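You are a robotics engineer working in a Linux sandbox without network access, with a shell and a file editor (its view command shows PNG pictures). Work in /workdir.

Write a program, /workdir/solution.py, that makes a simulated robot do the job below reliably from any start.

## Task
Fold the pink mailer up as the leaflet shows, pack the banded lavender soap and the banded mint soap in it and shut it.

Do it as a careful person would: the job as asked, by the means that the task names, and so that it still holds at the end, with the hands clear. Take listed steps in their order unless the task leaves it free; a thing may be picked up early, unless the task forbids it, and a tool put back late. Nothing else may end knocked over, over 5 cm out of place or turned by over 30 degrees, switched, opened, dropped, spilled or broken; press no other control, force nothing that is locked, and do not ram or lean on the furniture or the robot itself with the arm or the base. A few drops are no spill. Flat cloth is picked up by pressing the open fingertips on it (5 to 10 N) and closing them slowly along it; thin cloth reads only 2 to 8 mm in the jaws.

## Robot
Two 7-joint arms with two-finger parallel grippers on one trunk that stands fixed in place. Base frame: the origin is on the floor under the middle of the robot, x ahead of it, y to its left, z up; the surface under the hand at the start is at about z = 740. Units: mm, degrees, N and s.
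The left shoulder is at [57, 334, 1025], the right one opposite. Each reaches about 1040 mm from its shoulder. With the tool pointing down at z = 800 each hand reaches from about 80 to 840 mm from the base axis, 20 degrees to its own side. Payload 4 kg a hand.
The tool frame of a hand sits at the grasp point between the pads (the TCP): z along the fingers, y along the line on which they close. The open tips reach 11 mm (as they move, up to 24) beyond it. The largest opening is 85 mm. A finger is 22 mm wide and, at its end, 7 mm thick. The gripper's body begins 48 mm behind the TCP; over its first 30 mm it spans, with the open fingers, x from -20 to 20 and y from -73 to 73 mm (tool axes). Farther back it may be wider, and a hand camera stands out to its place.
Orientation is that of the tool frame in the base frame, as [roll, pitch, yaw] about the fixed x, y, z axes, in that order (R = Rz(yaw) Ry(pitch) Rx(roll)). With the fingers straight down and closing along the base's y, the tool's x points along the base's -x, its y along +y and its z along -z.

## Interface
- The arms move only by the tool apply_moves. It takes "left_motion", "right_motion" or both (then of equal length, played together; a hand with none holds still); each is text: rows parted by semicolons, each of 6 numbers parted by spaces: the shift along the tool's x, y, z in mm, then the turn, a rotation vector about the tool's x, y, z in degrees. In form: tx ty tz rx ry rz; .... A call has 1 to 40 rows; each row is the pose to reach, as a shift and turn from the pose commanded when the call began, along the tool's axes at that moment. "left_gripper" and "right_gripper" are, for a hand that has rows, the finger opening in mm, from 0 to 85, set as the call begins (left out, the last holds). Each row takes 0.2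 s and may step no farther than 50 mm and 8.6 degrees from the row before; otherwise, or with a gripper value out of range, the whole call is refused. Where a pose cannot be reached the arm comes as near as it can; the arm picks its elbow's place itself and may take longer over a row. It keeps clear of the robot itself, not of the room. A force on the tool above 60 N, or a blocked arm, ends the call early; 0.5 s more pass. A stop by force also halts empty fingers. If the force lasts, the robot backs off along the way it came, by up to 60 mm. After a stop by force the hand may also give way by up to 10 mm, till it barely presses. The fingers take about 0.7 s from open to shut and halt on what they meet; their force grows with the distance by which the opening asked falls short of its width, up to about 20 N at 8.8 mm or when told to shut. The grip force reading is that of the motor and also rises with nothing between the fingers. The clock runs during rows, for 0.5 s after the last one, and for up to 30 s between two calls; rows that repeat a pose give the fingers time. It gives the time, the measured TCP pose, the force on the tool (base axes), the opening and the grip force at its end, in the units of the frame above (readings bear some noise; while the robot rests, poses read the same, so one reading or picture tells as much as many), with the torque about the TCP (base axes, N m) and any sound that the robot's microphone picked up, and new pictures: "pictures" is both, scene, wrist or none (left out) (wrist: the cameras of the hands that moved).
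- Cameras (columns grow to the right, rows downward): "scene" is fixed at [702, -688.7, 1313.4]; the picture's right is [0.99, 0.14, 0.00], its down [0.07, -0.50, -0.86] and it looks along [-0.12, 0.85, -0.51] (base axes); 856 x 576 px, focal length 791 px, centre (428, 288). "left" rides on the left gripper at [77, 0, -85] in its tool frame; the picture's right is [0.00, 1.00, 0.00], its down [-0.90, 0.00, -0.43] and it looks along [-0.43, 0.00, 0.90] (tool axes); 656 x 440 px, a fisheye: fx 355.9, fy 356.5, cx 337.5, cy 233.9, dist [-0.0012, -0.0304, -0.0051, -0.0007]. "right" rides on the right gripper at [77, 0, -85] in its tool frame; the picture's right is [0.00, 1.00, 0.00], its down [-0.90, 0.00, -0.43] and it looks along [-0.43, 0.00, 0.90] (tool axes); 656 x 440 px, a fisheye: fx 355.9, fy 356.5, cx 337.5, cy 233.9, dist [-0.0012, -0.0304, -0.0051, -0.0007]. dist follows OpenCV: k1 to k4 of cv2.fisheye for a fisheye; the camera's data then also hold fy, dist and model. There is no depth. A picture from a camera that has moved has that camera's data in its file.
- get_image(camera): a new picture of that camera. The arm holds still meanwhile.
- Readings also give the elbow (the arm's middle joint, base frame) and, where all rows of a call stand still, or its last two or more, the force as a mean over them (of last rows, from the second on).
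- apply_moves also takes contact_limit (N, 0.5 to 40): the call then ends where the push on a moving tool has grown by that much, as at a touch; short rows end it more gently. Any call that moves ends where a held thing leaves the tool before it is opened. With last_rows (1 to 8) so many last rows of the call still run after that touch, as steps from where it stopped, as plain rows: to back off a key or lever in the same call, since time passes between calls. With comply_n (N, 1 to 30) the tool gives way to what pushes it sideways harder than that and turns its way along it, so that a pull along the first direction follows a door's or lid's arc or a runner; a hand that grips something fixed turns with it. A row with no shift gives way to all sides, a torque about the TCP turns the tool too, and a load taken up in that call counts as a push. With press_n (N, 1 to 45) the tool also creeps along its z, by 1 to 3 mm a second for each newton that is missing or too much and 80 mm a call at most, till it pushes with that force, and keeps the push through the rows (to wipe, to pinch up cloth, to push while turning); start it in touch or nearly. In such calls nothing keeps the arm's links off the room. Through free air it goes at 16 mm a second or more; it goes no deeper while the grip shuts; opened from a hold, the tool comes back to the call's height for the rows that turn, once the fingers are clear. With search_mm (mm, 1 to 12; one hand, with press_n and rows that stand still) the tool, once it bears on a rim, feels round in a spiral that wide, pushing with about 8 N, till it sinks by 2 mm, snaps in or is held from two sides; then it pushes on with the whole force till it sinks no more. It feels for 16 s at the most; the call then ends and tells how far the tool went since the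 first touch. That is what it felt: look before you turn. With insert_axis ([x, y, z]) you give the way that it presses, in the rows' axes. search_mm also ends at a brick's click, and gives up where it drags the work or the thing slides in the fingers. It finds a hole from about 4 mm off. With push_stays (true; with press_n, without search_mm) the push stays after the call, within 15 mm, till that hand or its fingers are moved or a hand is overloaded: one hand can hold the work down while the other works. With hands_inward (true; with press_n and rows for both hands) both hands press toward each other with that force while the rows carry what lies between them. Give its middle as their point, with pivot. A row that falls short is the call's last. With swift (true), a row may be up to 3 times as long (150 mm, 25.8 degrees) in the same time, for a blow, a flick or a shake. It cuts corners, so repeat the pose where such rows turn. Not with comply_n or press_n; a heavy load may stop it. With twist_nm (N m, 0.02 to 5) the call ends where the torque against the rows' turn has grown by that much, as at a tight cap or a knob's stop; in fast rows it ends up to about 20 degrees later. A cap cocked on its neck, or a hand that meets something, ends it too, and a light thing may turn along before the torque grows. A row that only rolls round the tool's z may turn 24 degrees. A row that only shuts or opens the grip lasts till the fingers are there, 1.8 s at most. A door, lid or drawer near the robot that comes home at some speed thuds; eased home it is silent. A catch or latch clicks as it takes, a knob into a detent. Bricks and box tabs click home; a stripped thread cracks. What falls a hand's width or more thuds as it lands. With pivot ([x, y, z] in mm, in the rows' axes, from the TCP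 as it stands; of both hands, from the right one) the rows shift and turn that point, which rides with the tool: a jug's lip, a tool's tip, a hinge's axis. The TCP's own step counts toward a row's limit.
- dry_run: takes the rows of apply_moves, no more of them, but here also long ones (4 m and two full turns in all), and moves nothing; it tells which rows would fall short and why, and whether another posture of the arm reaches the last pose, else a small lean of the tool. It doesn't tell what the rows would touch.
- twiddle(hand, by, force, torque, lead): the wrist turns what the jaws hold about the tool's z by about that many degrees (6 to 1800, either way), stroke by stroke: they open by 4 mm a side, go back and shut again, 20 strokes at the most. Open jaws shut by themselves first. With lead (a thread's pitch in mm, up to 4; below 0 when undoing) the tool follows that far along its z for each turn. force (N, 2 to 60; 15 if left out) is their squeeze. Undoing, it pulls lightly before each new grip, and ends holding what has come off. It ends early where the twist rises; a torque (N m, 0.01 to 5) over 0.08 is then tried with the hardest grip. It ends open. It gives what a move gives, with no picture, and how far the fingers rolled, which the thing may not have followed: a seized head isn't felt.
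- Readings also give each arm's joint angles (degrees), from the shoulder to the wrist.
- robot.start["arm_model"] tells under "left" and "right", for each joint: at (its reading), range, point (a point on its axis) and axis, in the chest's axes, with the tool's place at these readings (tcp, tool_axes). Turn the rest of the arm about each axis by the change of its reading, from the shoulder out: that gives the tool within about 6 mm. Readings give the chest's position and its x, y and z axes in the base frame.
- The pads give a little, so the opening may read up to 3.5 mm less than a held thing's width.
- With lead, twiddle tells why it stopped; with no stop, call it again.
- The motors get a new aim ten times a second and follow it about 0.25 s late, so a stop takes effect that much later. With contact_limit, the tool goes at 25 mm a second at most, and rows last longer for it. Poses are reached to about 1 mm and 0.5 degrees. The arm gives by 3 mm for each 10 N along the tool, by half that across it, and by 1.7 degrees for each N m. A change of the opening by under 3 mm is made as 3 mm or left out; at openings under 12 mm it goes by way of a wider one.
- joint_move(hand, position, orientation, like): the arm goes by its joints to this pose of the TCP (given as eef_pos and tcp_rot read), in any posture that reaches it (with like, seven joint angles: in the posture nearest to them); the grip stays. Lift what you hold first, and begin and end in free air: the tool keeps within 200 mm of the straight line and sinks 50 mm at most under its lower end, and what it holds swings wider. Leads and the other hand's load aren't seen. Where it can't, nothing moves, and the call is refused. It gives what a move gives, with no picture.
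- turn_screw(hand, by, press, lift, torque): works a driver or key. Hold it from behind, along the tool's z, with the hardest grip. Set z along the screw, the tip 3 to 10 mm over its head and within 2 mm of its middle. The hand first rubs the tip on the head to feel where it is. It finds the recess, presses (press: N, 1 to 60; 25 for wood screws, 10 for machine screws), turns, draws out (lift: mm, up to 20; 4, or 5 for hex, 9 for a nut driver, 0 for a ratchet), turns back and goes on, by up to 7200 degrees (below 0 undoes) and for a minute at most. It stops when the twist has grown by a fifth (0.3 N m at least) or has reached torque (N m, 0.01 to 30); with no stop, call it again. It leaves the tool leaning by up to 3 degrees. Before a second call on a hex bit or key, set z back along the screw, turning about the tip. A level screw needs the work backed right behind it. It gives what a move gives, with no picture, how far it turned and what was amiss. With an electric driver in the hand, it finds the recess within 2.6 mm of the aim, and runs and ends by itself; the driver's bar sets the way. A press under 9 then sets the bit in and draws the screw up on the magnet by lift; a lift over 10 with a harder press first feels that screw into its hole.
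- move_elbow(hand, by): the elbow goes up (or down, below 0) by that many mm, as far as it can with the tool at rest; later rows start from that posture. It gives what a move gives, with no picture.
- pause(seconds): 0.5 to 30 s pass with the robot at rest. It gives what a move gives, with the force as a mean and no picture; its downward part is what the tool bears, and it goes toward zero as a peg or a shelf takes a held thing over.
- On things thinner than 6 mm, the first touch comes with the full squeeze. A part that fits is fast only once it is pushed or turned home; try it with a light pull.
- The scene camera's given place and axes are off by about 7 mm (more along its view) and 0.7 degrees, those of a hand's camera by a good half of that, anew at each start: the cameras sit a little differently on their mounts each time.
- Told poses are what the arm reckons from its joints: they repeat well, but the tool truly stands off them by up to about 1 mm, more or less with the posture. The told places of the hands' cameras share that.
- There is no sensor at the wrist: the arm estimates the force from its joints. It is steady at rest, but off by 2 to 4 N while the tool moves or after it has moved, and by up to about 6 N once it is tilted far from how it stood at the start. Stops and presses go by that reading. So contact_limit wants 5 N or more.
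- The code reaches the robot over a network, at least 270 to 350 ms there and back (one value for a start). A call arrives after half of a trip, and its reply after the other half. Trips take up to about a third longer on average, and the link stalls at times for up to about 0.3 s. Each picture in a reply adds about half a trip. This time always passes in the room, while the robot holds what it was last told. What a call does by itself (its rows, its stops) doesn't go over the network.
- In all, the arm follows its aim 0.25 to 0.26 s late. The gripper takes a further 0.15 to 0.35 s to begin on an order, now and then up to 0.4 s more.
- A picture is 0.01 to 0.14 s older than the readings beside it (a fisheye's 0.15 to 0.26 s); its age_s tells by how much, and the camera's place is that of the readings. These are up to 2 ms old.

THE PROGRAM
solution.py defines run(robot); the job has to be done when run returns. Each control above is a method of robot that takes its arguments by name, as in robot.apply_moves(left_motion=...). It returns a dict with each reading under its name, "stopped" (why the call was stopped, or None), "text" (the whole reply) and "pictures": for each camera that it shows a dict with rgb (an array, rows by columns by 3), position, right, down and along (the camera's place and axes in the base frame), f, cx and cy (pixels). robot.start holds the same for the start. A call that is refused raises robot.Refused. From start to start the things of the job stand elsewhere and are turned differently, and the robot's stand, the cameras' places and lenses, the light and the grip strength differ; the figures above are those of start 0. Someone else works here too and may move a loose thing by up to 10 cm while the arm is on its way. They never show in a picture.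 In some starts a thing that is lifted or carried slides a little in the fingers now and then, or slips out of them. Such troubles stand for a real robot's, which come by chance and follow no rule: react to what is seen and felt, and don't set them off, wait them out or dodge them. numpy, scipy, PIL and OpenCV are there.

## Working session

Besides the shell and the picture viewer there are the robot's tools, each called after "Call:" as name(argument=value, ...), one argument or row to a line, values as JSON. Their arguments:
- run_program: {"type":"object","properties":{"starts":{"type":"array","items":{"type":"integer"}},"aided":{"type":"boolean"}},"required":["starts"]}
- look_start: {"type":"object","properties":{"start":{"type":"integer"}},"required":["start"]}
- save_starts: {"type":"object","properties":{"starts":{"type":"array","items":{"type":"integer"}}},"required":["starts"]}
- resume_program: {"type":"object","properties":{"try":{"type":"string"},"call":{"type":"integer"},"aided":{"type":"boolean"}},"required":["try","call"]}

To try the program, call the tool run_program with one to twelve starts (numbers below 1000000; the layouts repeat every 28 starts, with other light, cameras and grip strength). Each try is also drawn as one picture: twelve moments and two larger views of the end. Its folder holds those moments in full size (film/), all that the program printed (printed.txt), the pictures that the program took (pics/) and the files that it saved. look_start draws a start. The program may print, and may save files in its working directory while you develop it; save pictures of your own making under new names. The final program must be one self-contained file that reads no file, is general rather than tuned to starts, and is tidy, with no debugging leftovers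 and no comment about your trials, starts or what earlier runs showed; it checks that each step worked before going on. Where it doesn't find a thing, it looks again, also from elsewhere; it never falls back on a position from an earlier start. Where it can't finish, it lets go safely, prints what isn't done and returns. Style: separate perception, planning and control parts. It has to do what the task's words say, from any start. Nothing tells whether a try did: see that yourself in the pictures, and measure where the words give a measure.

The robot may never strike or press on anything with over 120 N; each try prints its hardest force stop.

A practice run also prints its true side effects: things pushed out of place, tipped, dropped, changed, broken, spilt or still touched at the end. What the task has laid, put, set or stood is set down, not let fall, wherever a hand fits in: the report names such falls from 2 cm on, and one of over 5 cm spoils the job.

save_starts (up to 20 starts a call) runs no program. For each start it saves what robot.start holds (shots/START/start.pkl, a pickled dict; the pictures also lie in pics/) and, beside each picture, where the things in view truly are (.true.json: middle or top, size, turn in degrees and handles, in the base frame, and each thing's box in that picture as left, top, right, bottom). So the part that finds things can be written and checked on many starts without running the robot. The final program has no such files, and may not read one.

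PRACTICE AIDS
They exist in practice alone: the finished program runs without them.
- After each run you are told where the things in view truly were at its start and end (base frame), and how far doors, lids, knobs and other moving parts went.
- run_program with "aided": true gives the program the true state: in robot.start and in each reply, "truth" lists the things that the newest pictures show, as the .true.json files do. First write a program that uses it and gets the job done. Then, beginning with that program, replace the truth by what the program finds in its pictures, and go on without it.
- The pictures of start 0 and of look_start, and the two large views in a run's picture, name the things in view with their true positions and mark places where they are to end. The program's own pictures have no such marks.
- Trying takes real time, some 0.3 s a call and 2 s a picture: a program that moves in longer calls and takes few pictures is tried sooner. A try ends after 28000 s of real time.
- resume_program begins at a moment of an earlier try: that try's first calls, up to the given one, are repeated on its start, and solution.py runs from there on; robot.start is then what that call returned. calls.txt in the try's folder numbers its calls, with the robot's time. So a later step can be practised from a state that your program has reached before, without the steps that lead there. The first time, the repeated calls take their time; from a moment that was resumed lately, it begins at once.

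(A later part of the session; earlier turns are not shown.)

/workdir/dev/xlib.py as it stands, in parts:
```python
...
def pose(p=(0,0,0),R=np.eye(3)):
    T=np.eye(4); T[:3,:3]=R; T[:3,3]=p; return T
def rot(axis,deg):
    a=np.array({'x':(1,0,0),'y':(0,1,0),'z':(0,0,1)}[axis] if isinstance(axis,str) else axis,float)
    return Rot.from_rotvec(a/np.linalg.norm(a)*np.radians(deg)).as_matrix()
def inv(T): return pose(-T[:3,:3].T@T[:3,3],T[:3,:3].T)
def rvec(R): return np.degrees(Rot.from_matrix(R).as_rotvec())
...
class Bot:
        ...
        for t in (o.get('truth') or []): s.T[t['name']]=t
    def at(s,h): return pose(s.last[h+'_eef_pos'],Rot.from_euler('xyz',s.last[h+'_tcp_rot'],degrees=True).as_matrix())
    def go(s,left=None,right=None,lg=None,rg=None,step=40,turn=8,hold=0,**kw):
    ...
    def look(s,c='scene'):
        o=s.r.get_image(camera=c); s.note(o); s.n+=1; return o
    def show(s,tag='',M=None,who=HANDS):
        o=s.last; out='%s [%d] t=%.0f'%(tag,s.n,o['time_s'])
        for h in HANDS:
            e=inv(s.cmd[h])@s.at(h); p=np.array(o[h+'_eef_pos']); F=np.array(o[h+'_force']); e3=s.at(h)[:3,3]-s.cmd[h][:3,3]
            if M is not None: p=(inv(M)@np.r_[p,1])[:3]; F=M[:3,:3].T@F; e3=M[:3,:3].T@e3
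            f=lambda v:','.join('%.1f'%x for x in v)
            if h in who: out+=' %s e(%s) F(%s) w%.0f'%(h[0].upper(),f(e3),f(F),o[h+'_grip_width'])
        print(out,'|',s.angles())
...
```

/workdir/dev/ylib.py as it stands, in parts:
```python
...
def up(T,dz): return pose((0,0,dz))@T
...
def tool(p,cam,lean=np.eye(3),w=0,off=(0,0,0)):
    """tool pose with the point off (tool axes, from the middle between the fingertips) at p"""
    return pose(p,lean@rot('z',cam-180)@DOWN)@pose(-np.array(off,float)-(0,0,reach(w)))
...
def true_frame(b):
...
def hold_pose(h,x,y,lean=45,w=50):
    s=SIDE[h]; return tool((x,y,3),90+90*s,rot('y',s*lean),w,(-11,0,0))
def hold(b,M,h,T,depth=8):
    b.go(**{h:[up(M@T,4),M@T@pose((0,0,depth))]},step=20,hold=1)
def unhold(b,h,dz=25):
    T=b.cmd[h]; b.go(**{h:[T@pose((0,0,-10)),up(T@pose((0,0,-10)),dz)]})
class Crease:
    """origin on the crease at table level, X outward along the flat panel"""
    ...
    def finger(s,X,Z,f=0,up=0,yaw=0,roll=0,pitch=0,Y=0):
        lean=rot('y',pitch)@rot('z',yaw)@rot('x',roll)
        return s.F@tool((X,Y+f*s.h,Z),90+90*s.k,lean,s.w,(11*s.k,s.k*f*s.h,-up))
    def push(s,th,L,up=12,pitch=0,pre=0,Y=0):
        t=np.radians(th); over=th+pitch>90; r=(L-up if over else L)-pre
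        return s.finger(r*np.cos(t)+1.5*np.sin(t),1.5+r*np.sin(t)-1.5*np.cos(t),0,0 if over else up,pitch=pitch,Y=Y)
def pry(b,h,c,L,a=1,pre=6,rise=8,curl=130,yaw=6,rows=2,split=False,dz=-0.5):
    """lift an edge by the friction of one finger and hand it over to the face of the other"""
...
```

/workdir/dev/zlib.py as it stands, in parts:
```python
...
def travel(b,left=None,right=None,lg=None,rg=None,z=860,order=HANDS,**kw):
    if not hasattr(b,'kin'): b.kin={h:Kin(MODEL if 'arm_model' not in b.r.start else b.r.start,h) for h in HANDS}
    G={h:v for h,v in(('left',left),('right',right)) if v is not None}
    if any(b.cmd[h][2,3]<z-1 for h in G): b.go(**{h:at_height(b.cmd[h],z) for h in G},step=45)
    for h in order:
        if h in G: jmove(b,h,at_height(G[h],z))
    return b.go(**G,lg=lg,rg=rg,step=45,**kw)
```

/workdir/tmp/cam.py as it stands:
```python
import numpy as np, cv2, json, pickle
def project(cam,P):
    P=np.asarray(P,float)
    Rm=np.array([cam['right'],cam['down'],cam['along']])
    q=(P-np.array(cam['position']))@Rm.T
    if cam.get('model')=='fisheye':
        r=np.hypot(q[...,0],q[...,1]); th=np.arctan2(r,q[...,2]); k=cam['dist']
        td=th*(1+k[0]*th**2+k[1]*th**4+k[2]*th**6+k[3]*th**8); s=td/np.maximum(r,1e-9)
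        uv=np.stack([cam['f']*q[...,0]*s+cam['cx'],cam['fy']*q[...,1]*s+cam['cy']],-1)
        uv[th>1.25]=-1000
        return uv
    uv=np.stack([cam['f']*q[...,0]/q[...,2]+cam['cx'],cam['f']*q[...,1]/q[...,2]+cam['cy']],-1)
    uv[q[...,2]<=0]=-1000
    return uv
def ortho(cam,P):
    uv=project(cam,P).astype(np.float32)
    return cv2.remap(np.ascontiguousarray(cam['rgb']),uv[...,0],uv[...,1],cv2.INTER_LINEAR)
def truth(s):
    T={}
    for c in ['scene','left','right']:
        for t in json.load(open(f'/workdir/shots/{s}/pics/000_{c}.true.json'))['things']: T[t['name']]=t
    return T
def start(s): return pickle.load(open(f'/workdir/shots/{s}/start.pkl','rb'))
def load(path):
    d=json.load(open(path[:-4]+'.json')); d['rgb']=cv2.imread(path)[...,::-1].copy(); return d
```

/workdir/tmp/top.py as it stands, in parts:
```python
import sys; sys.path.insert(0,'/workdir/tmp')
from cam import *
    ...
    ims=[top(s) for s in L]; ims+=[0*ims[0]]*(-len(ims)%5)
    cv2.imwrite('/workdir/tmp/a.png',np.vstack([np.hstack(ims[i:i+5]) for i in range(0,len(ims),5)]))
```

```bash
cd /workdir && cat > dev/e5.py <<'E'
def fresh(b,c='scene'):
    b.look(c); b.M=true_frame(b); return b.M
def front(b,M):
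    c=Crease(M,35,-54,-90,False); L=64.5; R_=('right',)
    H=hold_pose('left',-20,-10,45)
    travel(b,left=up(M@H,20),right=c.finger(L+8,20),lg=50,rg=20,pictures='both'); hold(b,M,'left',H,13)
    roll=pry(b,'right',c,L,a=-1,pre=6,rise=8)
    P=[]
    for th,k in((11,.75),(17,.5),(23,.25),(30,0)):
        t=np.radians(th); P.append(c.finger(L*np.cos(t)+1.5*np.sin(t)-6,1.5+L*np.sin(t)-1.5*np.cos(t),1,7,6*k,roll*k))
    b.go(right=P); b.show('ramp',M,R_)
    b.go(right=[c.push(t,L,up=7+5*(t-30)/60,pre=5*(90-t)/60) for t in np.linspace(37,88,8)],pictures='both'); b.show('up',M)
    b.go(right=[c.push(t,L) for t in np.linspace(88,30,5)]); b.show('rel',M,R_)
    H=hold_pose('left',-25,38,45,30); unhold(b,'left'); b.go(left=up(M@H,20),lg=30); hold(b,M,'left',H,10)
    last=30
    for top in(120,135,142,150):
        b.go(right=[c.push(t,L) for t in np.linspace(last,top,9)],hold=1); b.show('push %d'%top,M)
        if np.linalg.norm(b.last['right_force'])>15: break
        last=top
    b.look('scene')
    b.go(right=[c.push(t,L) for t in np.linspace(top,60,8)]); b.show('rel',M,R_)
    for i in range(2):
        b.go(right=[c.push(t,L) for t in np.linspace(60,top,8)],hold=1+20*i); b.show('again',M,R_)
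        b.go(right=[c.push(t,L) for t in np.linspace(top,60,8)]); b.show('rel',M,R_)
    unhold(b,'left')
def main(robot):
    b=Bot(robot); b.M=M=true_frame(b)
    front(b,M); b.look('scene')
E
./mk dev/e5.py
```

```text
(no output)
```

Call:
run_program(
  starts=[22],
  aided=true,
)

```text
start 22: the program ran to its end; ended at 30 s after 7 calls; force stops 0; side effects: mailer is still touched; mailer front is still touched; picture: runs/017_start22/film.png
truly, at the start (base frame, mm): pink mailer middle [391.0, 85.0, 741.0], turned -86.0 degrees; banded lavender soap middle [627.0, 276.0, 749.0], turned -74.0 degrees; pink mailer inside top [395.0, 85.0, 743.0], turned -86.0 degrees; banded mint soap middle [683.0, -276.0, 749.0], turned 19.0 degrees; clamp bar middle [357.0, -620.0, 747.0], turned -89.0 degrees; clamp bar middle [292.0, -620.0, 747.0], turned -91.0 degrees; pink mailer left back ear middle [468.0, 200.0, 741.0], turned to 0.0 degrees (shut 90.0, open 0.0); pink mailer left inner wall middle [376.0, 276.0, 741.0], turned to 0.0 degrees (shut 90.0, open 0.0); pink mailer left wall top middle [379.0, 241.0, 741.0], turned to 0.0 degrees (shut 90.0, open 0.0); pink mailer left outer wall middle [382.0, 205.0, 741.0], turned to -0.0 degrees (shut 90.0, open 0.0); pink mailer left lid wing middle [554.0, 199.0, 741.0], turned to 0.0 degrees (shut 90.0, open 0.0); long mould wall middle [485.0, -445.0, 761.0], turned 180.0 degrees; mould base middle [500.0, -620.0, 783.0], turned -90.0 degrees; short mould wall middle [365.0, -337.0, 761.0], turned 180.0 degrees; pink mailer back wall middle [478.0, 92.0, 741.0], turned to -0.0 degrees (shut 90.0, open 0.0); long mould wall middle [485.0, -393.0, 761.0], turned 180.0 degrees
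truly, at the end (base frame, mm): pink mailer middle [395.0, 81.0, 741.0], turned -85.0 degrees; banded lavender soap middle [627.0, 276.0, 749.0], turned -74.0 degrees; pink mailer inside top [399.0, 81.0, 743.0], turned -85.0 degrees; banded mint soap middle [683.0, -276.0, 749.0], turned 19.0 degrees; pink mailer front wall middle [311.0, 73.0, 751.0], turned to 16.9 degrees (shut 90.0, open 0.0); pink mailer right front ear middle [322.0, -35.0, 751.0], turned to 0.0 degrees (shut 90.0, open 0.0); pink mailer left outer wall middle [384.0, 201.0, 742.0], turned to 0.1 degrees (shut 90.0, open 0.0); pink mailer back wall middle [481.0, 89.0, 742.0], turned to 0.0 degrees (shut 90.0, open 0.0); pink mailer left front ear middle [302.0, 181.0, 751.0], turned to 0.0 degrees (shut 90.0, open 0.0); pink mailer left back ear middle [470.0, 197.0, 742.0], turned to 0.0 degrees (shut 90.0, open 0.0); pink mailer left wall top middle [381.0, 237.0, 742.0], turned to -0.0 degrees (shut 90.0, open 0.0); pink mailer right outer wall middle [406.0, -40.0, 742.0], turned to 0.1 degrees (shut 90.0, open 0.0); pink mailer right back ear middle [490.0, -20.0, 742.0], turned to 0.0 degrees (shut 90.0, open 0.0); pink mailer left inner wall middle [377.0, 272.0, 742.0], turned to -0.0 degrees (shut 90.0, open 0.0); pink mailer right wall top middle [409.0, -76.0, 742.0], turned to 0.0 degrees (shut 90.0, open 0.0); pink mailer lid middle [566.0, 96.0, 742.0], turned to -0.0 degrees (shut 90.0, open 0.0)
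truly, parts that move: pink mailer left back ear turns from 90 (shut) to 0 (open) degrees: 0 at the start, 0 to 0 on the way, 0 at the end; pink mailer left inner wall turns from 90 (shut) to 0 (open) degrees: 0 at the start, 0 to 0 on the way, -0 at the end; pink mailer left wall top turns from 90 (shut) to 0 (open) degrees: 0 at the start, 0 to 0 on the way, -0 at the end; pink mailer left outer wall turns from 90 (shut) to 0 (open) degrees: -0 at the start, -0 to 0.1 on the way, 0.1 at the end; pink mailer left lid wing turns from 90 (shut) to 0 (open) degrees: 0 at the start, 0 to 0 on the way, 0 at the end; pink mailer back wall turns from 90 (shut) to 0 (open) degrees: -0 at the start, -0 to -0 on the way, 0 at the end; pink mailer front wall turns from 90 (shut) to 0 (open) degrees: 0 at the start, 0 to 16.9 on the way, 16.9 at the end; pink mailer left front ear turns from 90 (shut) to 0 (open) degrees: -0 at the start, -0 to -0 on the way, 0 at the end
pre [5] t=27 R e(0.6,-4.5,0.1) F(0.9,-5.3,2.7) w20 | 394,81,741 y-85 t0 
B [6] t=28 R e(1.1,-3.4,-0.8) F(1.5,-3.7,2.8) w20 | 395,81,741 y-85 t0 FW=5
['left_joint angles: [43.1, 70.7, 61.9, 135.0, -100.1, 102.2, 175.0]', 'right_joint angles: [55.0, 36.9, -3.2, 113.9, -3.7, 26.2, 132.4]', 'right hand out of reach, approached as far as the arm can: row 4 (row 4: the arm would meet the other arm; short by 10.0 mm and 5.0 degrees)']
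ABORT
```

```bash
cd /workdir && cat > dev/p1.py <<'E'
import re
def main(robot):
    b=Bot(robot); M=pose((480,0,900),rot('z',-90))
    def dry(h,T):
        I=inv(b.cmd[h]); d=I@T
        o=robot.dry_run(**{h+'_motion':' '.join('%.3f'%v for v in np.r_[d[:3,3],rvec(d[:3,:3])])})
        return o['text']
    first=True
    for cl,ll,wl in((90,0,0),(0,0,0),(90,40,0),(45,40,0)):
        A=M@tool((-20,0,0),cl,rot('y',-ll),wl)
        travel(b,right=M@tool((250,0,0),90),z=800,rg=0); travel(b,left=A,z=800,lg=wl)
        print('L',cl,ll,wl,np.array(b.last['left_joint angles']))
        for cr,dy,dz in((90,0,0),(0,0,0),(180,0,0),(90,-60,0),(90,0,60)):
            P=lambda x:M@tool((x-20,dy,dz),cr)
            travel(b,right=P(270),z=800)
            lo,hi=0,270
            for i in range(6):
                m=(lo+hi)/2; t=dry('right',P(m))
                if first: print(t)
                if 'meet' in t: lo=m
                else: hi=m
            first=False
            print('   R',cr,dy,dz,'min gap',hi)
E
./mk dev/p1.py
```

```text
(no output)
```

Call:
run_program(
  starts=[22],
)

```text
start 22: the program ran to its end; ended at 205 s after 176 calls; force stops 0; side effects: none; picture: runs/018_start22/film.png
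truly, at the start (base frame, mm): pink mailer middle [391.0, 85.0, 741.0], turned -86.0 degrees; banded lavender soap middle [627.0, 276.0, 749.0], turned -74.0 degrees; pink mailer inside top [395.0, 85.0, 743.0], turned -86.0 degrees; banded mint soap middle [683.0, -276.0, 749.0], turned 19.0 degrees; clamp bar middle [357.0, -620.0, 747.0], turned -89.0 degrees; clamp bar middle [292.0, -620.0, 747.0], turned -91.0 degrees; pink mailer left back ear middle [468.0, 200.0, 741.0], turned to 0.0 degrees (shut 90.0, open 0.0); pink mailer left inner wall middle [376.0, 276.0, 741.0], turned to 0.0 degrees (shut 90.0, open 0.0); pink mailer left wall top middle [379.0, 241.0, 741.0], turned to 0.0 degrees (shut 90.0, open 0.0); pink mailer left outer wall middle [382.0, 205.0, 741.0], turned to -0.0 degrees (shut 90.0, open 0.0); pink mailer left lid wing middle [554.0, 199.0, 741.0], turned to 0.0 degrees (shut 90.0, open 0.0); long mould wall middle [485.0, -445.0, 761.0], turned 180.0 degrees; mould base middle [500.0, -620.0, 783.0], turned -90.0 degrees; short mould wall middle [365.0, -337.0, 761.0], turned 180.0 degrees; pink mailer back wall middle [478.0, 92.0, 741.0], turned to -0.0 degrees (shut 90.0, open 0.0); long mould wall middle [485.0, -393.0, 761.0], turned 180.0 degrees
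truly, at the end (base frame, mm): pink mailer middle [391.0, 85.0, 741.0], turned -86.0 degrees; banded lavender soap middle [627.0, 276.0, 749.0], turned -74.0 degrees; pink mailer inside top [395.0, 85.0, 743.0], turned -86.0 degrees; banded mint soap middle [683.0, -276.0, 749.0], turned 19.0 degrees; pink mailer right back ear middle [485.0, -17.0, 741.0], turned to 0.0 degrees (shut 90.0, open 0.0); pink mailer back wall middle [478.0, 92.0, 741.0], turned to -0.0 degrees (shut 90.0, open 0.0); pink mailer right lid wing middle [570.0, -2.0, 741.0], turned to 0.0 degrees (shut 90.0, open 0.0); pink mailer lid middle [562.0, 98.0, 741.0], turned to -0.0 degrees (shut 90.0, open 0.0); pink mailer right outer wall middle [401.0, -36.0, 741.0], turned to -0.0 degrees (shut 90.0, open 0.0); pink mailer right wall top middle [404.0, -72.0, 741.0], turned to 0.0 degrees (shut 90.0, open 0.0); pink mailer right inner wall middle [406.0, -107.0, 741.0], turned to 0.0 degrees (shut 90.0, open 0.0); pink mailer left back ear middle [468.0, 200.0, 741.0], turned to 0.0 degrees (shut 90.0, open 0.0); short mould wall middle [540.0, -337.0, 761.0], turned 180.0 degrees; pink mailer tuck flap middle [643.0, 105.0, 741.0], turned to -0.0 degrees (shut 90.0, open 0.0); pink mailer right front ear middle [315.0, -30.0, 741.0], turned to -0.0 degrees (shut 90.0, open 0.0); pink mailer left lid wing middle [554.0, 199.0, 741.0], turned to 0.0 degrees (shut 90.0, open 0.0)
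truly, parts that move: pink mailer left back ear turns from 90 (shut) to 0 (open) degrees: 0 at the start, 0 to 0 on the way, 0 at the end; pink mailer left inner wall turns from 90 (shut) to 0 (open) degrees: 0 at the start, 0 to 0 on the way, 0 at the end; pink mailer left wall top turns from 90 (shut) to 0 (open) degrees: 0 at the start, 0 to 0 on the way, 0 at the end; pink mailer left outer wall turns from 90 (shut) to 0 (open) degrees: -0 at the start, -0 to -0 on the way, -0 at the end; pink mailer left lid wing turns from 90 (shut) to 0 (open) degrees: 0 at the start, 0 to 0 on the way, 0 at the end; pink mailer back wall turns from 90 (shut) to 0 (open) degrees: -0 at the start, -0 to -0 on the way, -0 at the end; pink mailer right inner wall turns from 90 (shut) to 0 (open) degrees: 0 at the start, 0 to 0 on the way, 0 at the end; pink mailer right wall top turns from 90 (shut) to 0 (open) degrees: 0 at the start, 0 to 0 on the way, 0 at the end
L 90 0 0 [ 36.4  34.6   0.4  81.2  -0.6  64.1 -35.9]
every row is in reach
right hand would fall short: row 1 (row 1: the arm would meet the other arm; short by 39.0 mm and 0.0 degrees; no clear posture reaches the last pose from here; it does with the tool turned by [15.0, 0.0, 0.0] degrees about the base axes)
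every row is in reach
right hand would fall short: row 1 (row 1: the arm would meet the other arm; short by 23.0 mm and 0.0 degrees; no clear posture reaches the last pose from here; it does with the tool turned by [15.0, 0.0, 0.0] degrees about the base axes)
every row is in reach
right hand would fall short: row 1 (row 1: the arm would meet the other arm; short by 18.0 mm and 0.0 degrees; no clear posture reaches the last pose from here; it does with the tool turned by [15.0, 0.0, 0.0] degrees about the base axes)
   R 90 0 0 min gap 92.8125
   R 0 0 0 min gap 92.8125
   R 180 0 0 min gap 92.8125
   R 90 -60 0 min gap 67.5
   R 90 0 60 min gap 92.8125
L 0 0 0 [34.9 34.7 -2.4 81.1  1.7 64.1 52.2]
   R 90 0 0 min gap 92.8125
   R 0 0 0 min gap 92.8125
   R 180 0 0 min gap 92.8125
   R 90 -60 0 min gap 67.5
   R 90 0 60 min gap 92.8125
L 90 40 0 [ 11.1  31.2  -2.  105.9 -55.3  48.5  27.7]
   R 90 0 0 min gap 4.21875
   R 0 0 0 min gap 4.21875
   R 180 0 0 min gap 4.21875
   R 90 -60 0 min gap 4.21875
   R 90 0 60 min gap 4.21875
L 45 40 0 [ 12.2  30.9  -0.7 106.1 -55.8  48.5  72.5]
   R 90 0 0 min gap 4.21875
   R 0 0 0 min gap 4.21875
   R 180 0 0 min gap 4.21875
   R 90 -60 0 min gap 4.21875
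   R 90 0 60 min gap 4.21875
```

```bash
cd /workdir && cat > tmp/handpic.py <<'E'
import sys; sys.path.insert(0,'/workdir/tmp')
from cam import *
from scipy.spatial.transform import Rotation as Rot
ims=[]
for s,h in ((0,'right'),(3,'right'),(17,'right'),(13,'left'),(14,'right'),(5,'left')):
    S=start(s); c=S['pictures']['scene']; R=Rot.from_euler('xyz',S[h+'_tcp_rot'],degrees=True).as_matrix(); p=np.array(S[h+'_eef_pos'])
    # view on the plane through the tool axis facing the camera
    v=np.array(c['position'])-p; v[2]=0; v/=np.linalg.norm(v); u=np.cross([0,0,1],v)
    a=np.arange(-140,140,.6); z=np.arange(260,-40,-.6)
    P=p+a[None,:,None]*u+z[:,None,None]*np.array([0,0,1.])
    im=np.clip(ortho(c,P).astype(float)**0.7*7,0,255).astype(np.uint8)[...,::-1].copy()
    for x in range(-100,101,50): cv2.line(im,(int((x+140)/.6),0),(int((x+140)/.6),499),(0,160,0),1)
    for x in range(0,251,50): cv2.line(im,(0,int((260-x)/.6)),(499,int((260-x)/.6)),(0,160,0),1)
    cv2.putText(im,'%d u=%s'%(s,(R.T@u).round(2)),(2,14),0,.5,(0,255,255)); ims.append(im)
cv2.imwrite('/workdir/tmp/a.png',np.vstack([np.hstack(ims[:3]),np.hstack(ims[3:])]))
E
python3 tmp/handpic.py
```

```text
(no output)
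```

View /workdir/tmp/a.png

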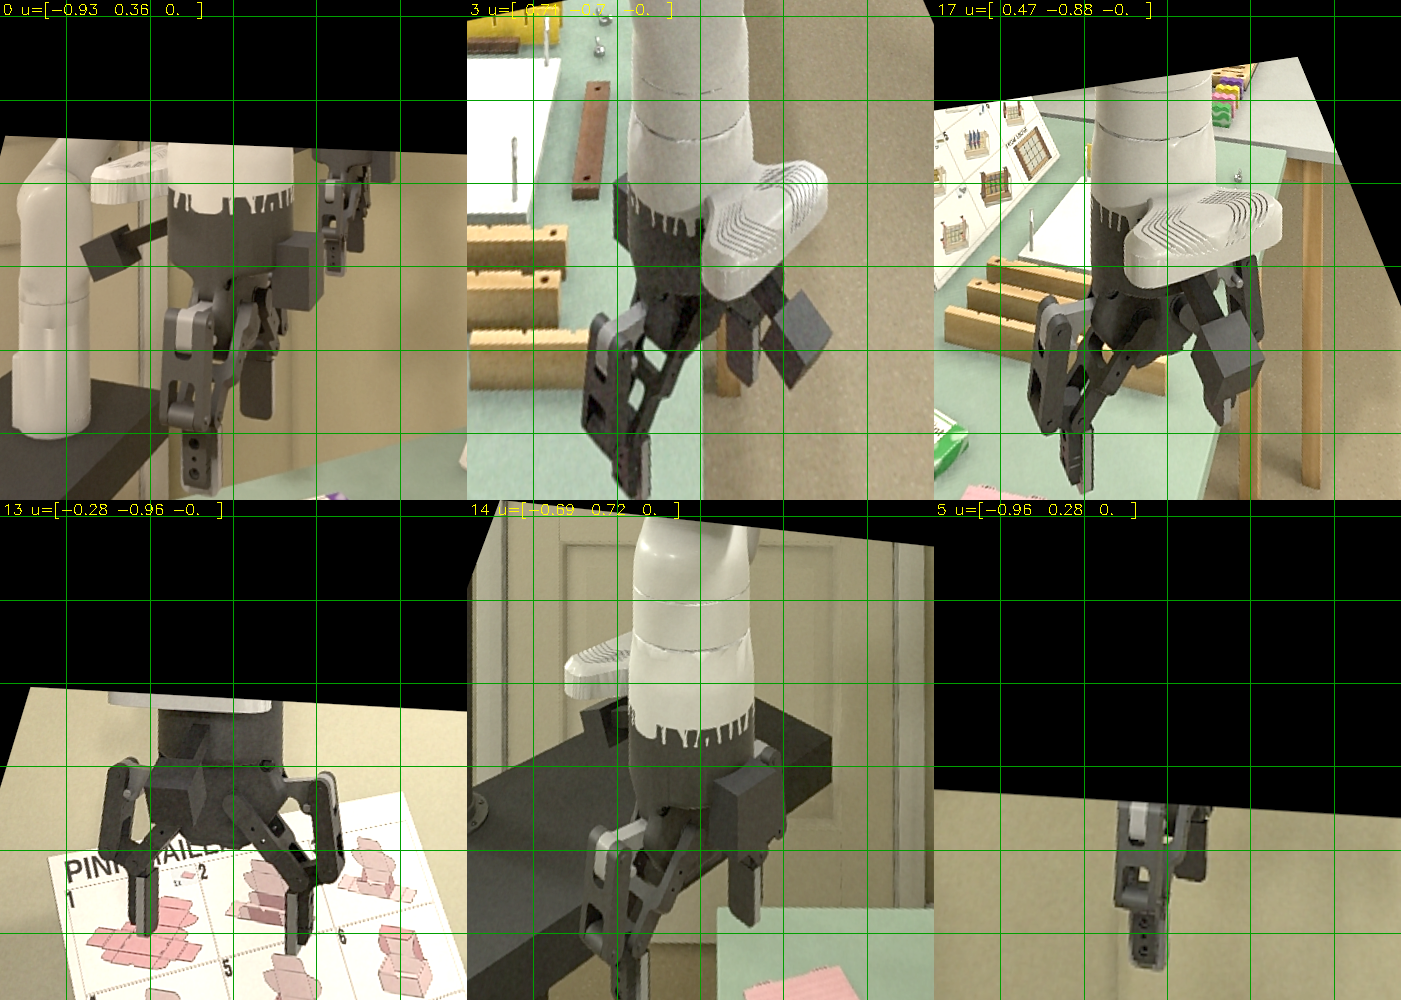

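```bash
cd /workdir && mv dev/zlib.py dev/klib.py && rm -rf dev/__pycache__ && sed -i 's/zlib/klib/' mk && ./mk dev/e5.py; python3 dev/try.py 391 85 -85.5
```

```text
sim 0 s, real 0 sTraceback (most recent call last):
  File "/workdir/dev/try.py", line 12, in <module>
    try: G['run'](S)
         ~~~~~~~~^^^
  File "solution.py", line 22, in run
    try: main(robot)
         ~~~~^^^^^^^
  File "solution.py", line 234, in main
    b=Bot(robot); b.M=M=true_frame(b)
                        ~~~~~~~~~~^^^
  File "solution.py", line 132, in true_frame
    if t: A.append(p); B.append((t.get('pivot') or t['centre'])[:2])
                                 ^^^^^^^^^^^^^^^^^^^^^^^^^^^^^
ValueError: The truth value of an array with more than one element is ambiguous. Use a.any() or a.all()
```

```bash
cd /workdir && sed -i "s/(t.get('pivot') or t\['centre'\])\[:2\]/t.get('pivot',t['centre'])[:2]/" dev/ylib.py && ./mk dev/e5.py; python3 dev/try.py 391 85 -85.5
```

```text
sim 0 s, real 0 sTraceback (most recent call last):
  File "/workdir/dev/try.py", line 12, in <module>
    try: G['run'](S)
         ~~~~~~~~^^^
  File "solution.py", line 22, in run
    try: main(robot)
         ~~~~^^^^^^^
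  File "solution.py", line 234, in main
    b=Bot(robot); b.M=M=true_frame(b)
                        ~~~~~~~~~~^^^
  File "solution.py", line 132, in true_frame
    if t: A.append(p); B.append(t.get('pivot',t['centre'])[:2])
                                              ~^^^^^^^^^^
KeyError: 'centre'
```

```bash
cd /workdir && sed -i "s/t.get('pivot',t\['centre'\])\[:2\]/t['pivot' if n else 'centre'][:2]/" dev/ylib.py && ./mk dev/e5.py; python3 dev/try.py 391 85 -85.5
```

```text
hold [4] t=3 L e(1.6,-0.0,9.0) F(-1.4,-0.0,19.0) w2 R e(0.0,-0.0,0.0) F(0.0,-0.0,-0.0) w20 | 392,67,741 y-84 t0 BW=3 L=-3
pre [5] t=5 R e(-0.0,-0.5,0.5) F(-0.0,-0.8,1.4) w20 | 402,25,741 y-82 t0 L=2
B [6] t=7 R e(-0.1,-0.2,0.5) F(-0.0,-0.3,1.3) w20 | 413,-22,742 y-77 t0 LLW=1
*ramp [7] t=8 R e(-0.0,0.0,0.0) F(-0.0,0.0,-0.0) w20 | 432,-85,741 y-72 t0 LWT=-1
*up [8] t=11 L e(1.1,-0.0,6.5) F(-1.6,0.0,14.4) w-1 R e(-0.0,0.0,-0.0) F(-0.0,0.0,-0.0) w20 | 443,-120,741 y-69 t0 
rel [9] t=12 R e(-0.0,0.0,0.0) F(0.0,-0.0,-0.0) w20 | 443,-120,741 y-69 t0 
push 120 [13] t=19 L e(1.7,-0.0,4.6) F(0.9,-0.0,9.8) w-0 R e(-0.0,0.0,-0.0) F(0.0,-0.0,-0.0) w20 | 443,-120,741 y-69 t0 
push 135 [14] t=22 L e(1.1,-0.0,4.2) F(-0.1,-0.0,9.2) w1 R e(-0.0,0.0,-0.0) F(-0.0,-0.0,-0.0) w20 | 443,-120,741 y-69 t0 
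*push 142 [15] t=25 L e(1.5,-0.0,5.5) F(-0.2,-0.0,11.2) w7 R e(-0.0,0.0,-0.0) F(-0.0,-0.0,-0.0) w20 | 443,-120,741 y-69 t0 
push 150 [16] t=27 L e(0.9,0.0,5.4) F(-1.4,0.0,12.4) w6 R e(-0.0,0.0,-0.0) F(0.0,-0.0,-0.0) w20 | 443,-120,741 y-69 t0 
rel [18] t=30 R e(-0.0,0.0,-0.0) F(0.0,-0.0,-0.0) w20 | 443,-120,741 y-69 t0 
again [19] t=32 R e(-0.0,0.0,-0.0) F(0.0,-0.0,-0.0) w20 | 443,-120,741 y-69 t0 
rel [20] t=35 R e(-0.0,0.0,-0.0) F(0.0,-0.0,-0.0) w20 | 443,-120,741 y-69 t0 
again [21] t=42 R e(-0.0,0.0,-0.0) F(-0.0,-0.0,-0.0) w20 | 443,-120,741 y-69 t0 
rel [22] t=44 R e(-0.0,0.0,-0.0) F(0.0,-0.0,-0.0) w20 | 443,-120,741 y-69 t0 
sim 45 s, real 9 s
```

```bash
cd /workdir && sed -i 's/axis="0 %d 0" damping="40"/axis="0 %d 0" range="0 0.045" solreflimit="0.004 1" damping="60"/; s/+(max(0,-w)\*60)//' dev/sim.py && python3 dev/try.py 391 85 -85.5
```

```text
hold [4] t=3 L e(0.9,-0.0,8.8) F(-3.3,-0.0,19.8) w-0 R e(0.0,-0.0,0.0) F(0.0,-0.0,-0.0) w20 | 391,84,741 y-85 t0 
pre [5] t=5 R e(0.0,-4.6,0.6) F(0.1,-7.4,1.5) w20 | 391,84,741 y-85 t0 
B [6] t=7 R e(0.3,-4.2,0.5) F(0.6,-6.8,1.4) w20 | 391,84,741 y-85 t0 FW=7
*ramp [7] t=8 R e(0.8,-3.7,0.0) F(1.3,-5.9,0.1) w20 | 391,84,741 y-85 t0 FW=31
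      c: | left:pad-1 19.2
      c:front wall | right:pad1 5.9
*up [8] t=11 L e(2.0,0.6,8.8) F(-1.1,1.0,19.1) w-0 R e(0.2,-2.1,0.6) F(0.2,-3.3,1.8) w20 | 391,84,741 y-85 t0 FW=85
      c: | left:pad-1 19.1
      c:front wall | right:pad1 3.3
rel [9] t=12 R e(-0.0,0.0,0.0) F(-0.0,-0.0,-0.0) w20 | 391,84,741 y-85 t0 FW=40
push 120 [13] t=19 L e(1.1,0.1,6.8) F(-1.8,0.1,15.1) w-0 R e(0.0,-2.1,0.9) F(0.1,-3.3,2.4) w20 | 391,83,741 y-85 t0 FW=117
push 135 [14] t=22 L e(1.3,0.4,6.8) F(-1.2,0.6,14.9) w-0 R e(0.5,-5.6,4.8) F(0.8,-9.0,13.4) w20 | 392,83,741 y-85 t0 FW=125 LFE=-3 RFE=-3
rel [16] t=24 R e(-0.0,0.0,-0.0) F(-0.0,-0.0,-0.0) w20 | 392,83,741 y-85 t0 FW=62
again [17] t=27 R e(0.2,-5.6,4.5) F(0.3,-9.0,12.7) w20 | 392,83,741 y-84 t0 FW=125 LFE=-3 RFE=-3
rel [18] t=29 R e(-0.0,0.0,-0.0) F(-0.0,-0.0,-0.0) w20 | 392,83,741 y-84 t0 FW=62
again [19] t=36 R e(0.2,-5.4,4.5) F(0.4,-8.7,12.6) w20 | 392,82,741 y-84 t0 FW=125 LFE=-3 RFE=-3
rel [20] t=38 R e(-0.0,0.0,-0.0) F(-0.0,-0.0,-0.0) w20 | 392,82,741 y-84 t0 FW=62
sim 40 s, real 19 s
```

Call:
run_program(
  starts=[22],
  aided=true,
)

```text
start 22: the program ran to its end; ended at 69 s after 24 calls; force stops 0; side effects: none; picture: runs/019_start22/film.png
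truly, at the start (base frame, mm): pink mailer middle [391.0, 85.0, 741.0], turned -86.0 degrees; banded lavender soap middle [627.0, 276.0, 749.0], turned -74.0 degrees; pink mailer inside top [395.0, 85.0, 743.0], turned -86.0 degrees; banded mint soap middle [683.0, -276.0, 749.0], turned 19.0 degrees; clamp bar middle [357.0, -620.0, 747.0], turned -89.0 degrees; clamp bar middle [292.0, -620.0, 747.0], turned -91.0 degrees; pink mailer left back ear middle [468.0, 200.0, 741.0], turned to 0.0 degrees (shut 90.0, open 0.0); pink mailer left inner wall middle [376.0, 276.0, 741.0], turned to 0.0 degrees (shut 90.0, open 0.0); pink mailer left wall top middle [379.0, 241.0, 741.0], turned to 0.0 degrees (shut 90.0, open 0.0); pink mailer left outer wall middle [382.0, 205.0, 741.0], turned to -0.0 degrees (shut 90.0, open 0.0); pink mailer left lid wing middle [554.0, 199.0, 741.0], turned to 0.0 degrees (shut 90.0, open 0.0); long mould wall middle [485.0, -445.0, 761.0], turned 180.0 degrees; mould base middle [500.0, -620.0, 783.0], turned -90.0 degrees; short mould wall middle [365.0, -337.0, 761.0], turned 180.0 degrees; pink mailer back wall middle [478.0, 92.0, 741.0], turned to -0.0 degrees (shut 90.0, open 0.0); long mould wall middle [485.0, -393.0, 761.0], turned 180.0 degrees
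truly, at the end (base frame, mm): pink mailer middle [394.0, 85.0, 741.0], turned -84.0 degrees; banded lavender soap middle [627.0, 276.0, 749.0], turned -74.0 degrees; pink mailer inside top [398.0, 86.0, 743.0], turned -84.0 degrees; banded mint soap middle [683.0, -276.0, 749.0], turned 19.0 degrees; pink mailer front wall middle [309.0, 76.0, 742.0], turned to 0.0 degrees (shut 90.0, open 0.0); pink mailer left outer wall middle [382.0, 206.0, 742.0], turned to 0.1 degrees (shut 90.0, open 0.0); pink mailer back wall middle [480.0, 95.0, 742.0], turned to 0.0 degrees (shut 90.0, open 0.0); pink mailer left back ear middle [467.0, 203.0, 742.0], turned to 0.0 degrees (shut 90.0, open 0.0); pink mailer right front ear middle [321.0, -32.0, 742.0], turned to 0.0 degrees (shut 90.0, open 0.0); pink mailer left wall top middle [378.0, 241.0, 742.0], turned to -0.0 degrees (shut 90.0, open 0.0); pink mailer left front ear middle [298.0, 185.0, 742.0], turned to 0.0 degrees (shut 90.0, open 0.0); pink mailer left inner wall middle [374.0, 276.0, 742.0], turned to -0.0 degrees (shut 90.0, open 0.0); pink mailer right outer wall middle [407.0, -35.0, 742.0], turned to 0.0 degrees (shut 90.0, open 0.0); pink mailer lid middle [565.0, 103.0, 742.0], turned to -0.0 degrees (shut 90.0, open 0.0); pink mailer left lid wing middle [554.0, 204.0, 742.0], turned to 0.0 degrees (shut 90.0, open 0.0); pink mailer right wall top middle [411.0, -71.0, 742.0], turned to -0.0 degrees (shut 90.0, open 0.0)
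truly, parts that move: pink mailer left back ear turns from 90 (shut) to 0 (open) degrees: 0 at the start, 0 to 0 on the way, 0 at the end; pink mailer left inner wall turns from 90 (shut) to 0 (open) degrees: 0 at the start, 0 to 0 on the way, -0 at the end; pink mailer left wall top turns from 90 (shut) to 0 (open) degrees: 0 at the start, 0 to 0 on the way, -0 at the end; pink mailer left outer wall turns from 90 (shut) to 0 (open) degrees: -0 at the start, -0 to 0.1 on the way, 0.1 at the end; pink mailer left lid wing turns from 90 (shut) to 0 (open) degrees: 0 at the start, 0 to 0 on the way, 0 at the end; pink mailer back wall turns from 90 (shut) to 0 (open) degrees: -0 at the start, -0 to -0 on the way, 0 at the end; pink mailer front wall turns from 90 (shut) to 0 (open) degrees: 0 at the start, 0 to 4.8 on the way, 0 at the end; pink mailer left front ear turns from 90 (shut) to 0 (open) degrees: -0 at the start, -0 to -0 on the way, 0 at the end
hold [4] t=24 L e(-0.0,0.2,5.9) F(-0.1,-1.9,17.0) w0 R e(-0.1,-0.3,-0.2) F(0.5,0.8,0.6) w20 | 391,85,741 y-86 t0 
pre [5] t=26 R e(0.6,-4.5,-0.2) F(0.8,-4.8,1.4) w20 | 392,85,741 y-85 t0 
B [6] t=28 R e(0.6,-3.0,-0.6) F(-0.4,-2.0,0.6) w20 | 394,85,741 y-85 t0 FW=5
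*ramp [7] t=30 R e(0.0,0.4,0.1) F(-0.7,2.1,0.2) w20 | 395,85,741 y-84 t0 
*up [8] t=32 L e(0.1,1.5,6.1) F(1.3,0.3,16.8) w0 R e(0.0,-0.5,0.1) F(-0.3,1.3,0.8) w20 | 395,85,741 y-84 t0 
rel [9] t=34 R e(0.4,-0.4,-0.6) F(-0.2,2.4,1.2) w20 | 395,85,741 y-84 t0 
push 120 [13] t=41 L e(0.5,-0.4,4.0) F(0.1,-1.3,10.6) w0 R e(0.1,-0.2,-0.3) F(-0.4,0.5,2.0) w20 | 394,85,741 y-84 t0 
push 135 [14] t=44 L e(0.6,-0.3,4.0) F(0.2,-1.2,10.5) w0 R e(0.7,-0.1,0.1) F(1.1,1.3,2.1) w20 | 394,85,741 y-84 t0 
*push 142 [15] t=47 L e(0.6,-0.3,4.0) F(0.1,-1.3,10.5) w0 R e(0.4,-0.2,0.5) F(0.6,0.1,2.6) w20 | 394,85,741 y-84 t0 
push 150 [16] t=50 L e(0.6,-0.3,4.0) F(0.1,-1.2,10.4) w0 R e(-0.5,-0.3,0.4) F(-0.2,0.5,1.4) w20 | 394,85,741 y-84 t0 
rel [18] t=53 R e(0.5,0.2,-0.4) F(-0.3,0.0,2.1) w20 | 394,85,741 y-84 t0 
again [19] t=55 R e(0.2,-0.1,-0.3) F(-1.0,2.4,0.4) w20 | 394,85,741 y-84 t0 
rel [20] t=58 R e(0.7,-0.2,-0.0) F(-1.2,1.5,2.4) w20 | 394,85,741 y-84 t0 
again [21] t=64 R e(0.4,-0.2,0.0) F(-0.8,2.9,0.8) w20 | 394,85,741 y-84 t0 
rel [22] t=67 R e(0.5,-0.4,0.1) F(-1.4,0.1,2.6) w20 | 394,85,741 y-84 t0
```

```bash
cd /workdir && python3 - <<'E'
s=open('dev/ylib.py').read()
s=s.replace("""def hold(b,M,h,T,depth=8):
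    b.go(**{h:[up(M@T,4),up(M@T,-depth)]},step=20,hold=1)""","""def hold(b,M,h,T,force=28):
    b.go(**{h:[up(M@T,4),up(M@T,-force/2.8-1.5)]},step=20,hold=1)
    miss=force-b.last[h+'_force'][2]
    if miss>5: b.go(**{h:up(b.cmd[h],-min(miss/2.8,5))})""")
open('dev/ylib.py','w').write(s)
s=open('dev/e5.py').read()
s=s.replace("hold_pose('left',-15,-10,40)","hold_pose('left',35,-10,40)").replace("hold(b,M,'left',H,9)","hold(b,M,'left',H,30)").replace("pre=5,rise=8","pre=8,rise=8").replace("np.sin(t)-5,","np.sin(t)-8,").replace("pre=5*(90-t)/60","pre=7*(90-t)/60").replace("hold(b,M,'left',H,7)","hold(b,M,'left',H,25)")
s=s.replace("""b.show('*ramp',M,R_)
""","""b.show('*ramp',M,R_)
    if b.T['pink mailer front wall']['now']<20: return
""").replace("hold_pose('left',35,-10,40)","hold_pose('left',25,5,45)")
open('dev/e5.py','w').write(s)
E
./mk dev/e5.py; python3 dev/try.py 391 85 -85.5 | head -12
```

```text
hold [4] t=3 L e(1.1,0.0,12.0) F(-4.7,0.0,25.6) w-0 R e(0.0,-0.0,0.0) F(0.0,-0.0,-0.0) w20 | 391,84,741 y-85 t0 
pre [5] t=5 R e(0.0,-7.1,0.6) F(0.1,-11.3,1.6) w20 | 391,84,741 y-85 t0 
B [6] t=7 R e(0.2,-6.9,0.5) F(0.5,-11.0,1.3) w20 | 392,83,741 y-85 t0 FW=7
*ramp [7] t=8 R e(0.9,-5.8,0.8) F(1.5,-9.3,2.2) w20 | 392,83,741 y-85 t0 FW=32
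      c: | left:pad-1 24.7
      c:front wall | right:pad1 6.0
      c:front wall | right:pad-1 3.3
*up [8] t=11 L e(2.6,1.0,11.9) F(-1.4,1.6,24.6) w-0 R e(0.2,-2.1,0.6) F(0.3,-3.3,1.8) w20 | 392,83,741 y-85 t0 FW=85
      c: | left:pad-1 24.6
      c:front wall | right:pad1 2.7
      c:front wall | right:pad-1 0.6
rel [9] t=12 R e(-0.0,0.0,0.0) F(-0.0,-0.0,-0.0) w20 | 391,83,741 y-85 t0 FW=39
```

Call:
run_program(
  starts=[22],
  aided=true,
)

```text
start 22: the program ran to its end; ended at 70 s after 25 calls; force stops 0; side effects: none; picture: runs/020_start22/film.png
truly, at the start (base frame, mm): pink mailer middle [391.0, 85.0, 741.0], turned -86.0 degrees; banded lavender soap middle [627.0, 276.0, 749.0], turned -74.0 degrees; pink mailer inside top [395.0, 85.0, 743.0], turned -86.0 degrees; banded mint soap middle [683.0, -276.0, 749.0], turned 19.0 degrees; clamp bar middle [357.0, -620.0, 747.0], turned -89.0 degrees; clamp bar middle [292.0, -620.0, 747.0], turned -91.0 degrees; pink mailer left back ear middle [468.0, 200.0, 741.0], turned to 0.0 degrees (shut 90.0, open 0.0); pink mailer left inner wall middle [376.0, 276.0, 741.0], turned to 0.0 degrees (shut 90.0, open 0.0); pink mailer left wall top middle [379.0, 241.0, 741.0], turned to 0.0 degrees (shut 90.0, open 0.0); pink mailer left outer wall middle [382.0, 205.0, 741.0], turned to -0.0 degrees (shut 90.0, open 0.0); pink mailer left lid wing middle [554.0, 199.0, 741.0], turned to 0.0 degrees (shut 90.0, open 0.0); long mould wall middle [485.0, -445.0, 761.0], turned 180.0 degrees; mould base middle [500.0, -620.0, 783.0], turned -90.0 degrees; short mould wall middle [365.0, -337.0, 761.0], turned 180.0 degrees; pink mailer back wall middle [478.0, 92.0, 741.0], turned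 to -0.0 degrees (shut 90.0, open 0.0); long mould wall middle [485.0, -393.0, 761.0], turned 180.0 degrees
truly, at the end (base frame, mm): pink mailer middle [394.0, 84.0, 742.0], turned -85.0 degrees; banded lavender soap middle [627.0, 276.0, 749.0], turned -74.0 degrees; pink mailer inside top [398.0, 85.0, 743.0], turned -85.0 degrees; banded mint soap middle [683.0, -276.0, 749.0], turned 19.0 degrees; pink mailer front wall middle [337.0, 79.0, 774.0], turned to 84.9 degrees (shut 90.0, open 0.0); pink mailer left outer wall middle [383.0, 205.0, 742.0], turned to 0.0 degrees (shut 90.0, open 0.0); pink mailer back wall middle [480.0, 92.0, 741.0], turned to 0.0 degrees (shut 90.0, open 0.0); pink mailer left back ear middle [469.0, 200.0, 742.0], turned to 0.0 degrees (shut 90.0, open 0.0); pink mailer right front ear middle [344.0, -29.0, 772.0], turned to -6.5 degrees (shut 90.0, open 0.0); pink mailer left front ear middle [325.0, 187.0, 772.0], turned to -6.5 degrees (shut 90.0, open 0.0); pink mailer left wall top middle [380.0, 241.0, 742.0], turned to -0.0 degrees (shut 90.0, open 0.0); pink mailer left inner wall middle [377.0, 276.0, 742.0], turned to -0.0 degrees (shut 90.0, open 0.0); pink mailer right outer wall middle [405.0, -36.0, 742.0], turned to 0.0 degrees (shut 90.0, open 0.0); pink mailer left lid wing middle [556.0, 200.0, 742.0], turned to 0.0 degrees (shut 90.0, open 0.0); pink mailer lid middle [565.0, 100.0, 742.0], turned to 0.0 degrees (shut 90.0, open 0.0); pink mailer right wall top middle [408.0, -72.0, 742.0], turned to -0.0 degrees (shut 90.0, open 0.0)
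truly, parts that move: pink mailer left back ear turns from 90 (shut) to 0 (open) degrees: 0 at the start, 0 to 0 on the way, 0 at the end; pink mailer left inner wall turns from 90 (shut) to 0 (open) degrees: 0 at the start, 0 to 0 on the way, -0 at the end; pink mailer left wall top turns from 90 (shut) to 0 (open) degrees: 0 at the start, 0 to 0 on the way, -0 at the end; pink mailer left outer wall turns from 90 (shut) to 0 (open) degrees: -0 at the start, -0 to 0.2 on the way, 0 at the end; pink mailer left lid wing turns from 90 (shut) to 0 (open) degrees: 0 at the start, 0 to 0 on the way, 0 at the end; pink mailer back wall turns from 90 (shut) to 0 (open) degrees: -0 at the start, -0 to -0 on the way, 0 at the end; pink mailer front wall turns from 90 (shut) to 0 (open) degrees: 0 at the start, 0 to 143.2 on the way, 84.9 at the end; pink mailer right outer wall turns from 90 (shut) to 0 (open) degrees: -0 at the start, -0 to 0.5 on the way, 0 at the end
hold [4] t=24 L e(0.2,0.2,9.6) F(-4.9,-3.0,25.4) w0 R e(0.1,-0.6,0.2) F(0.6,1.4,0.8) w20 | 392,84,741 y-86 t0 
pre [5] t=26 R e(0.5,-6.3,0.2) F(0.9,-7.9,1.1) w20 | 393,84,741 y-85 t0 
B [6] t=28 R e(0.9,-5.5,-0.7) F(-2.1,-6.5,0.3) w20 | 394,84,741 y-85 t0 FW=5
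*ramp [7] t=29 R e(1.4,-7.1,-0.9) F(-0.6,-8.0,1.4) w20 | 394,84,741 y-85 t0 FW=26
*up [8] t=32 L e(0.7,2.3,9.5) F(-1.7,0.7,24.4) w0 R e(-0.1,-2.2,0.4) F(-1.4,-1.6,2.4) w20 | 395,84,741 y-85 t0 FW=83
rel [9] t=34 R e(0.0,-0.9,0.3) F(0.9,0.7,1.1) w20 | 395,84,741 y-85 t0 FW=42
push 120 [14] t=42 L e(0.2,0.2,9.2) F(-2.9,-1.8,23.7) w0 R e(-0.4,-0.1,0.9) F(-2.5,0.5,4.8) w20 | 394,84,741 y-85 t0 FW=117
push 135 [15] t=45 L e(0.2,0.3,9.2) F(-2.8,-1.7,23.5) w0 R e(-0.0,-0.3,1.4) F(-0.4,-0.1,2.8) w20 | 394,84,741 y-85 t0 FW=131
*push 142 [16] t=48 L e(0.2,0.3,9.2) F(-2.7,-1.6,23.4) w0 R e(0.1,-1.0,2.4) F(-0.6,-0.6,6.1) w20 | 394,84,741 y-85 t0 FW=137 LFE=-4 RFE=-4
push 150 [17] t=51 L e(0.3,0.4,9.2) F(-2.7,-1.3,23.3) w0 R e(-0.2,-1.6,4.4) F(0.7,-1.9,9.9) w20 | 394,84,741 y-85 t0 FW=143 LFE=-16 RFE=-16
rel [19] t=54 R e(0.4,-0.4,0.8) F(0.1,0.4,0.9) w20 | 394,84,741 y-85 t0 FW=82 LFE=-3 RFE=-3
again [20] t=56 R e(-0.4,-1.5,4.0) F(1.4,-3.1,9.9) w20 | 394,84,741 y-85 t0 FW=143 LFE=-16 RFE=-16
rel [21] t=59 R e(0.3,-0.4,0.2) F(0.0,0.6,1.7) w20 | 394,84,741 y-85 t0 FW=83 LFE=-4 RFE=-4
again [22] t=65 R e(-0.5,-1.8,3.5) F(0.4,-3.3,7.6) w20 | 394,84,741 y-85 t0 FW=143 LFE=-18 RFE=-18
rel [23] t=68 R e(-0.1,-0.6,0.1) F(-0.2,0.1,1.4) w20 | 394,84,741 y-85 t0 FW=85 LFE=-6 RFE=-6
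```

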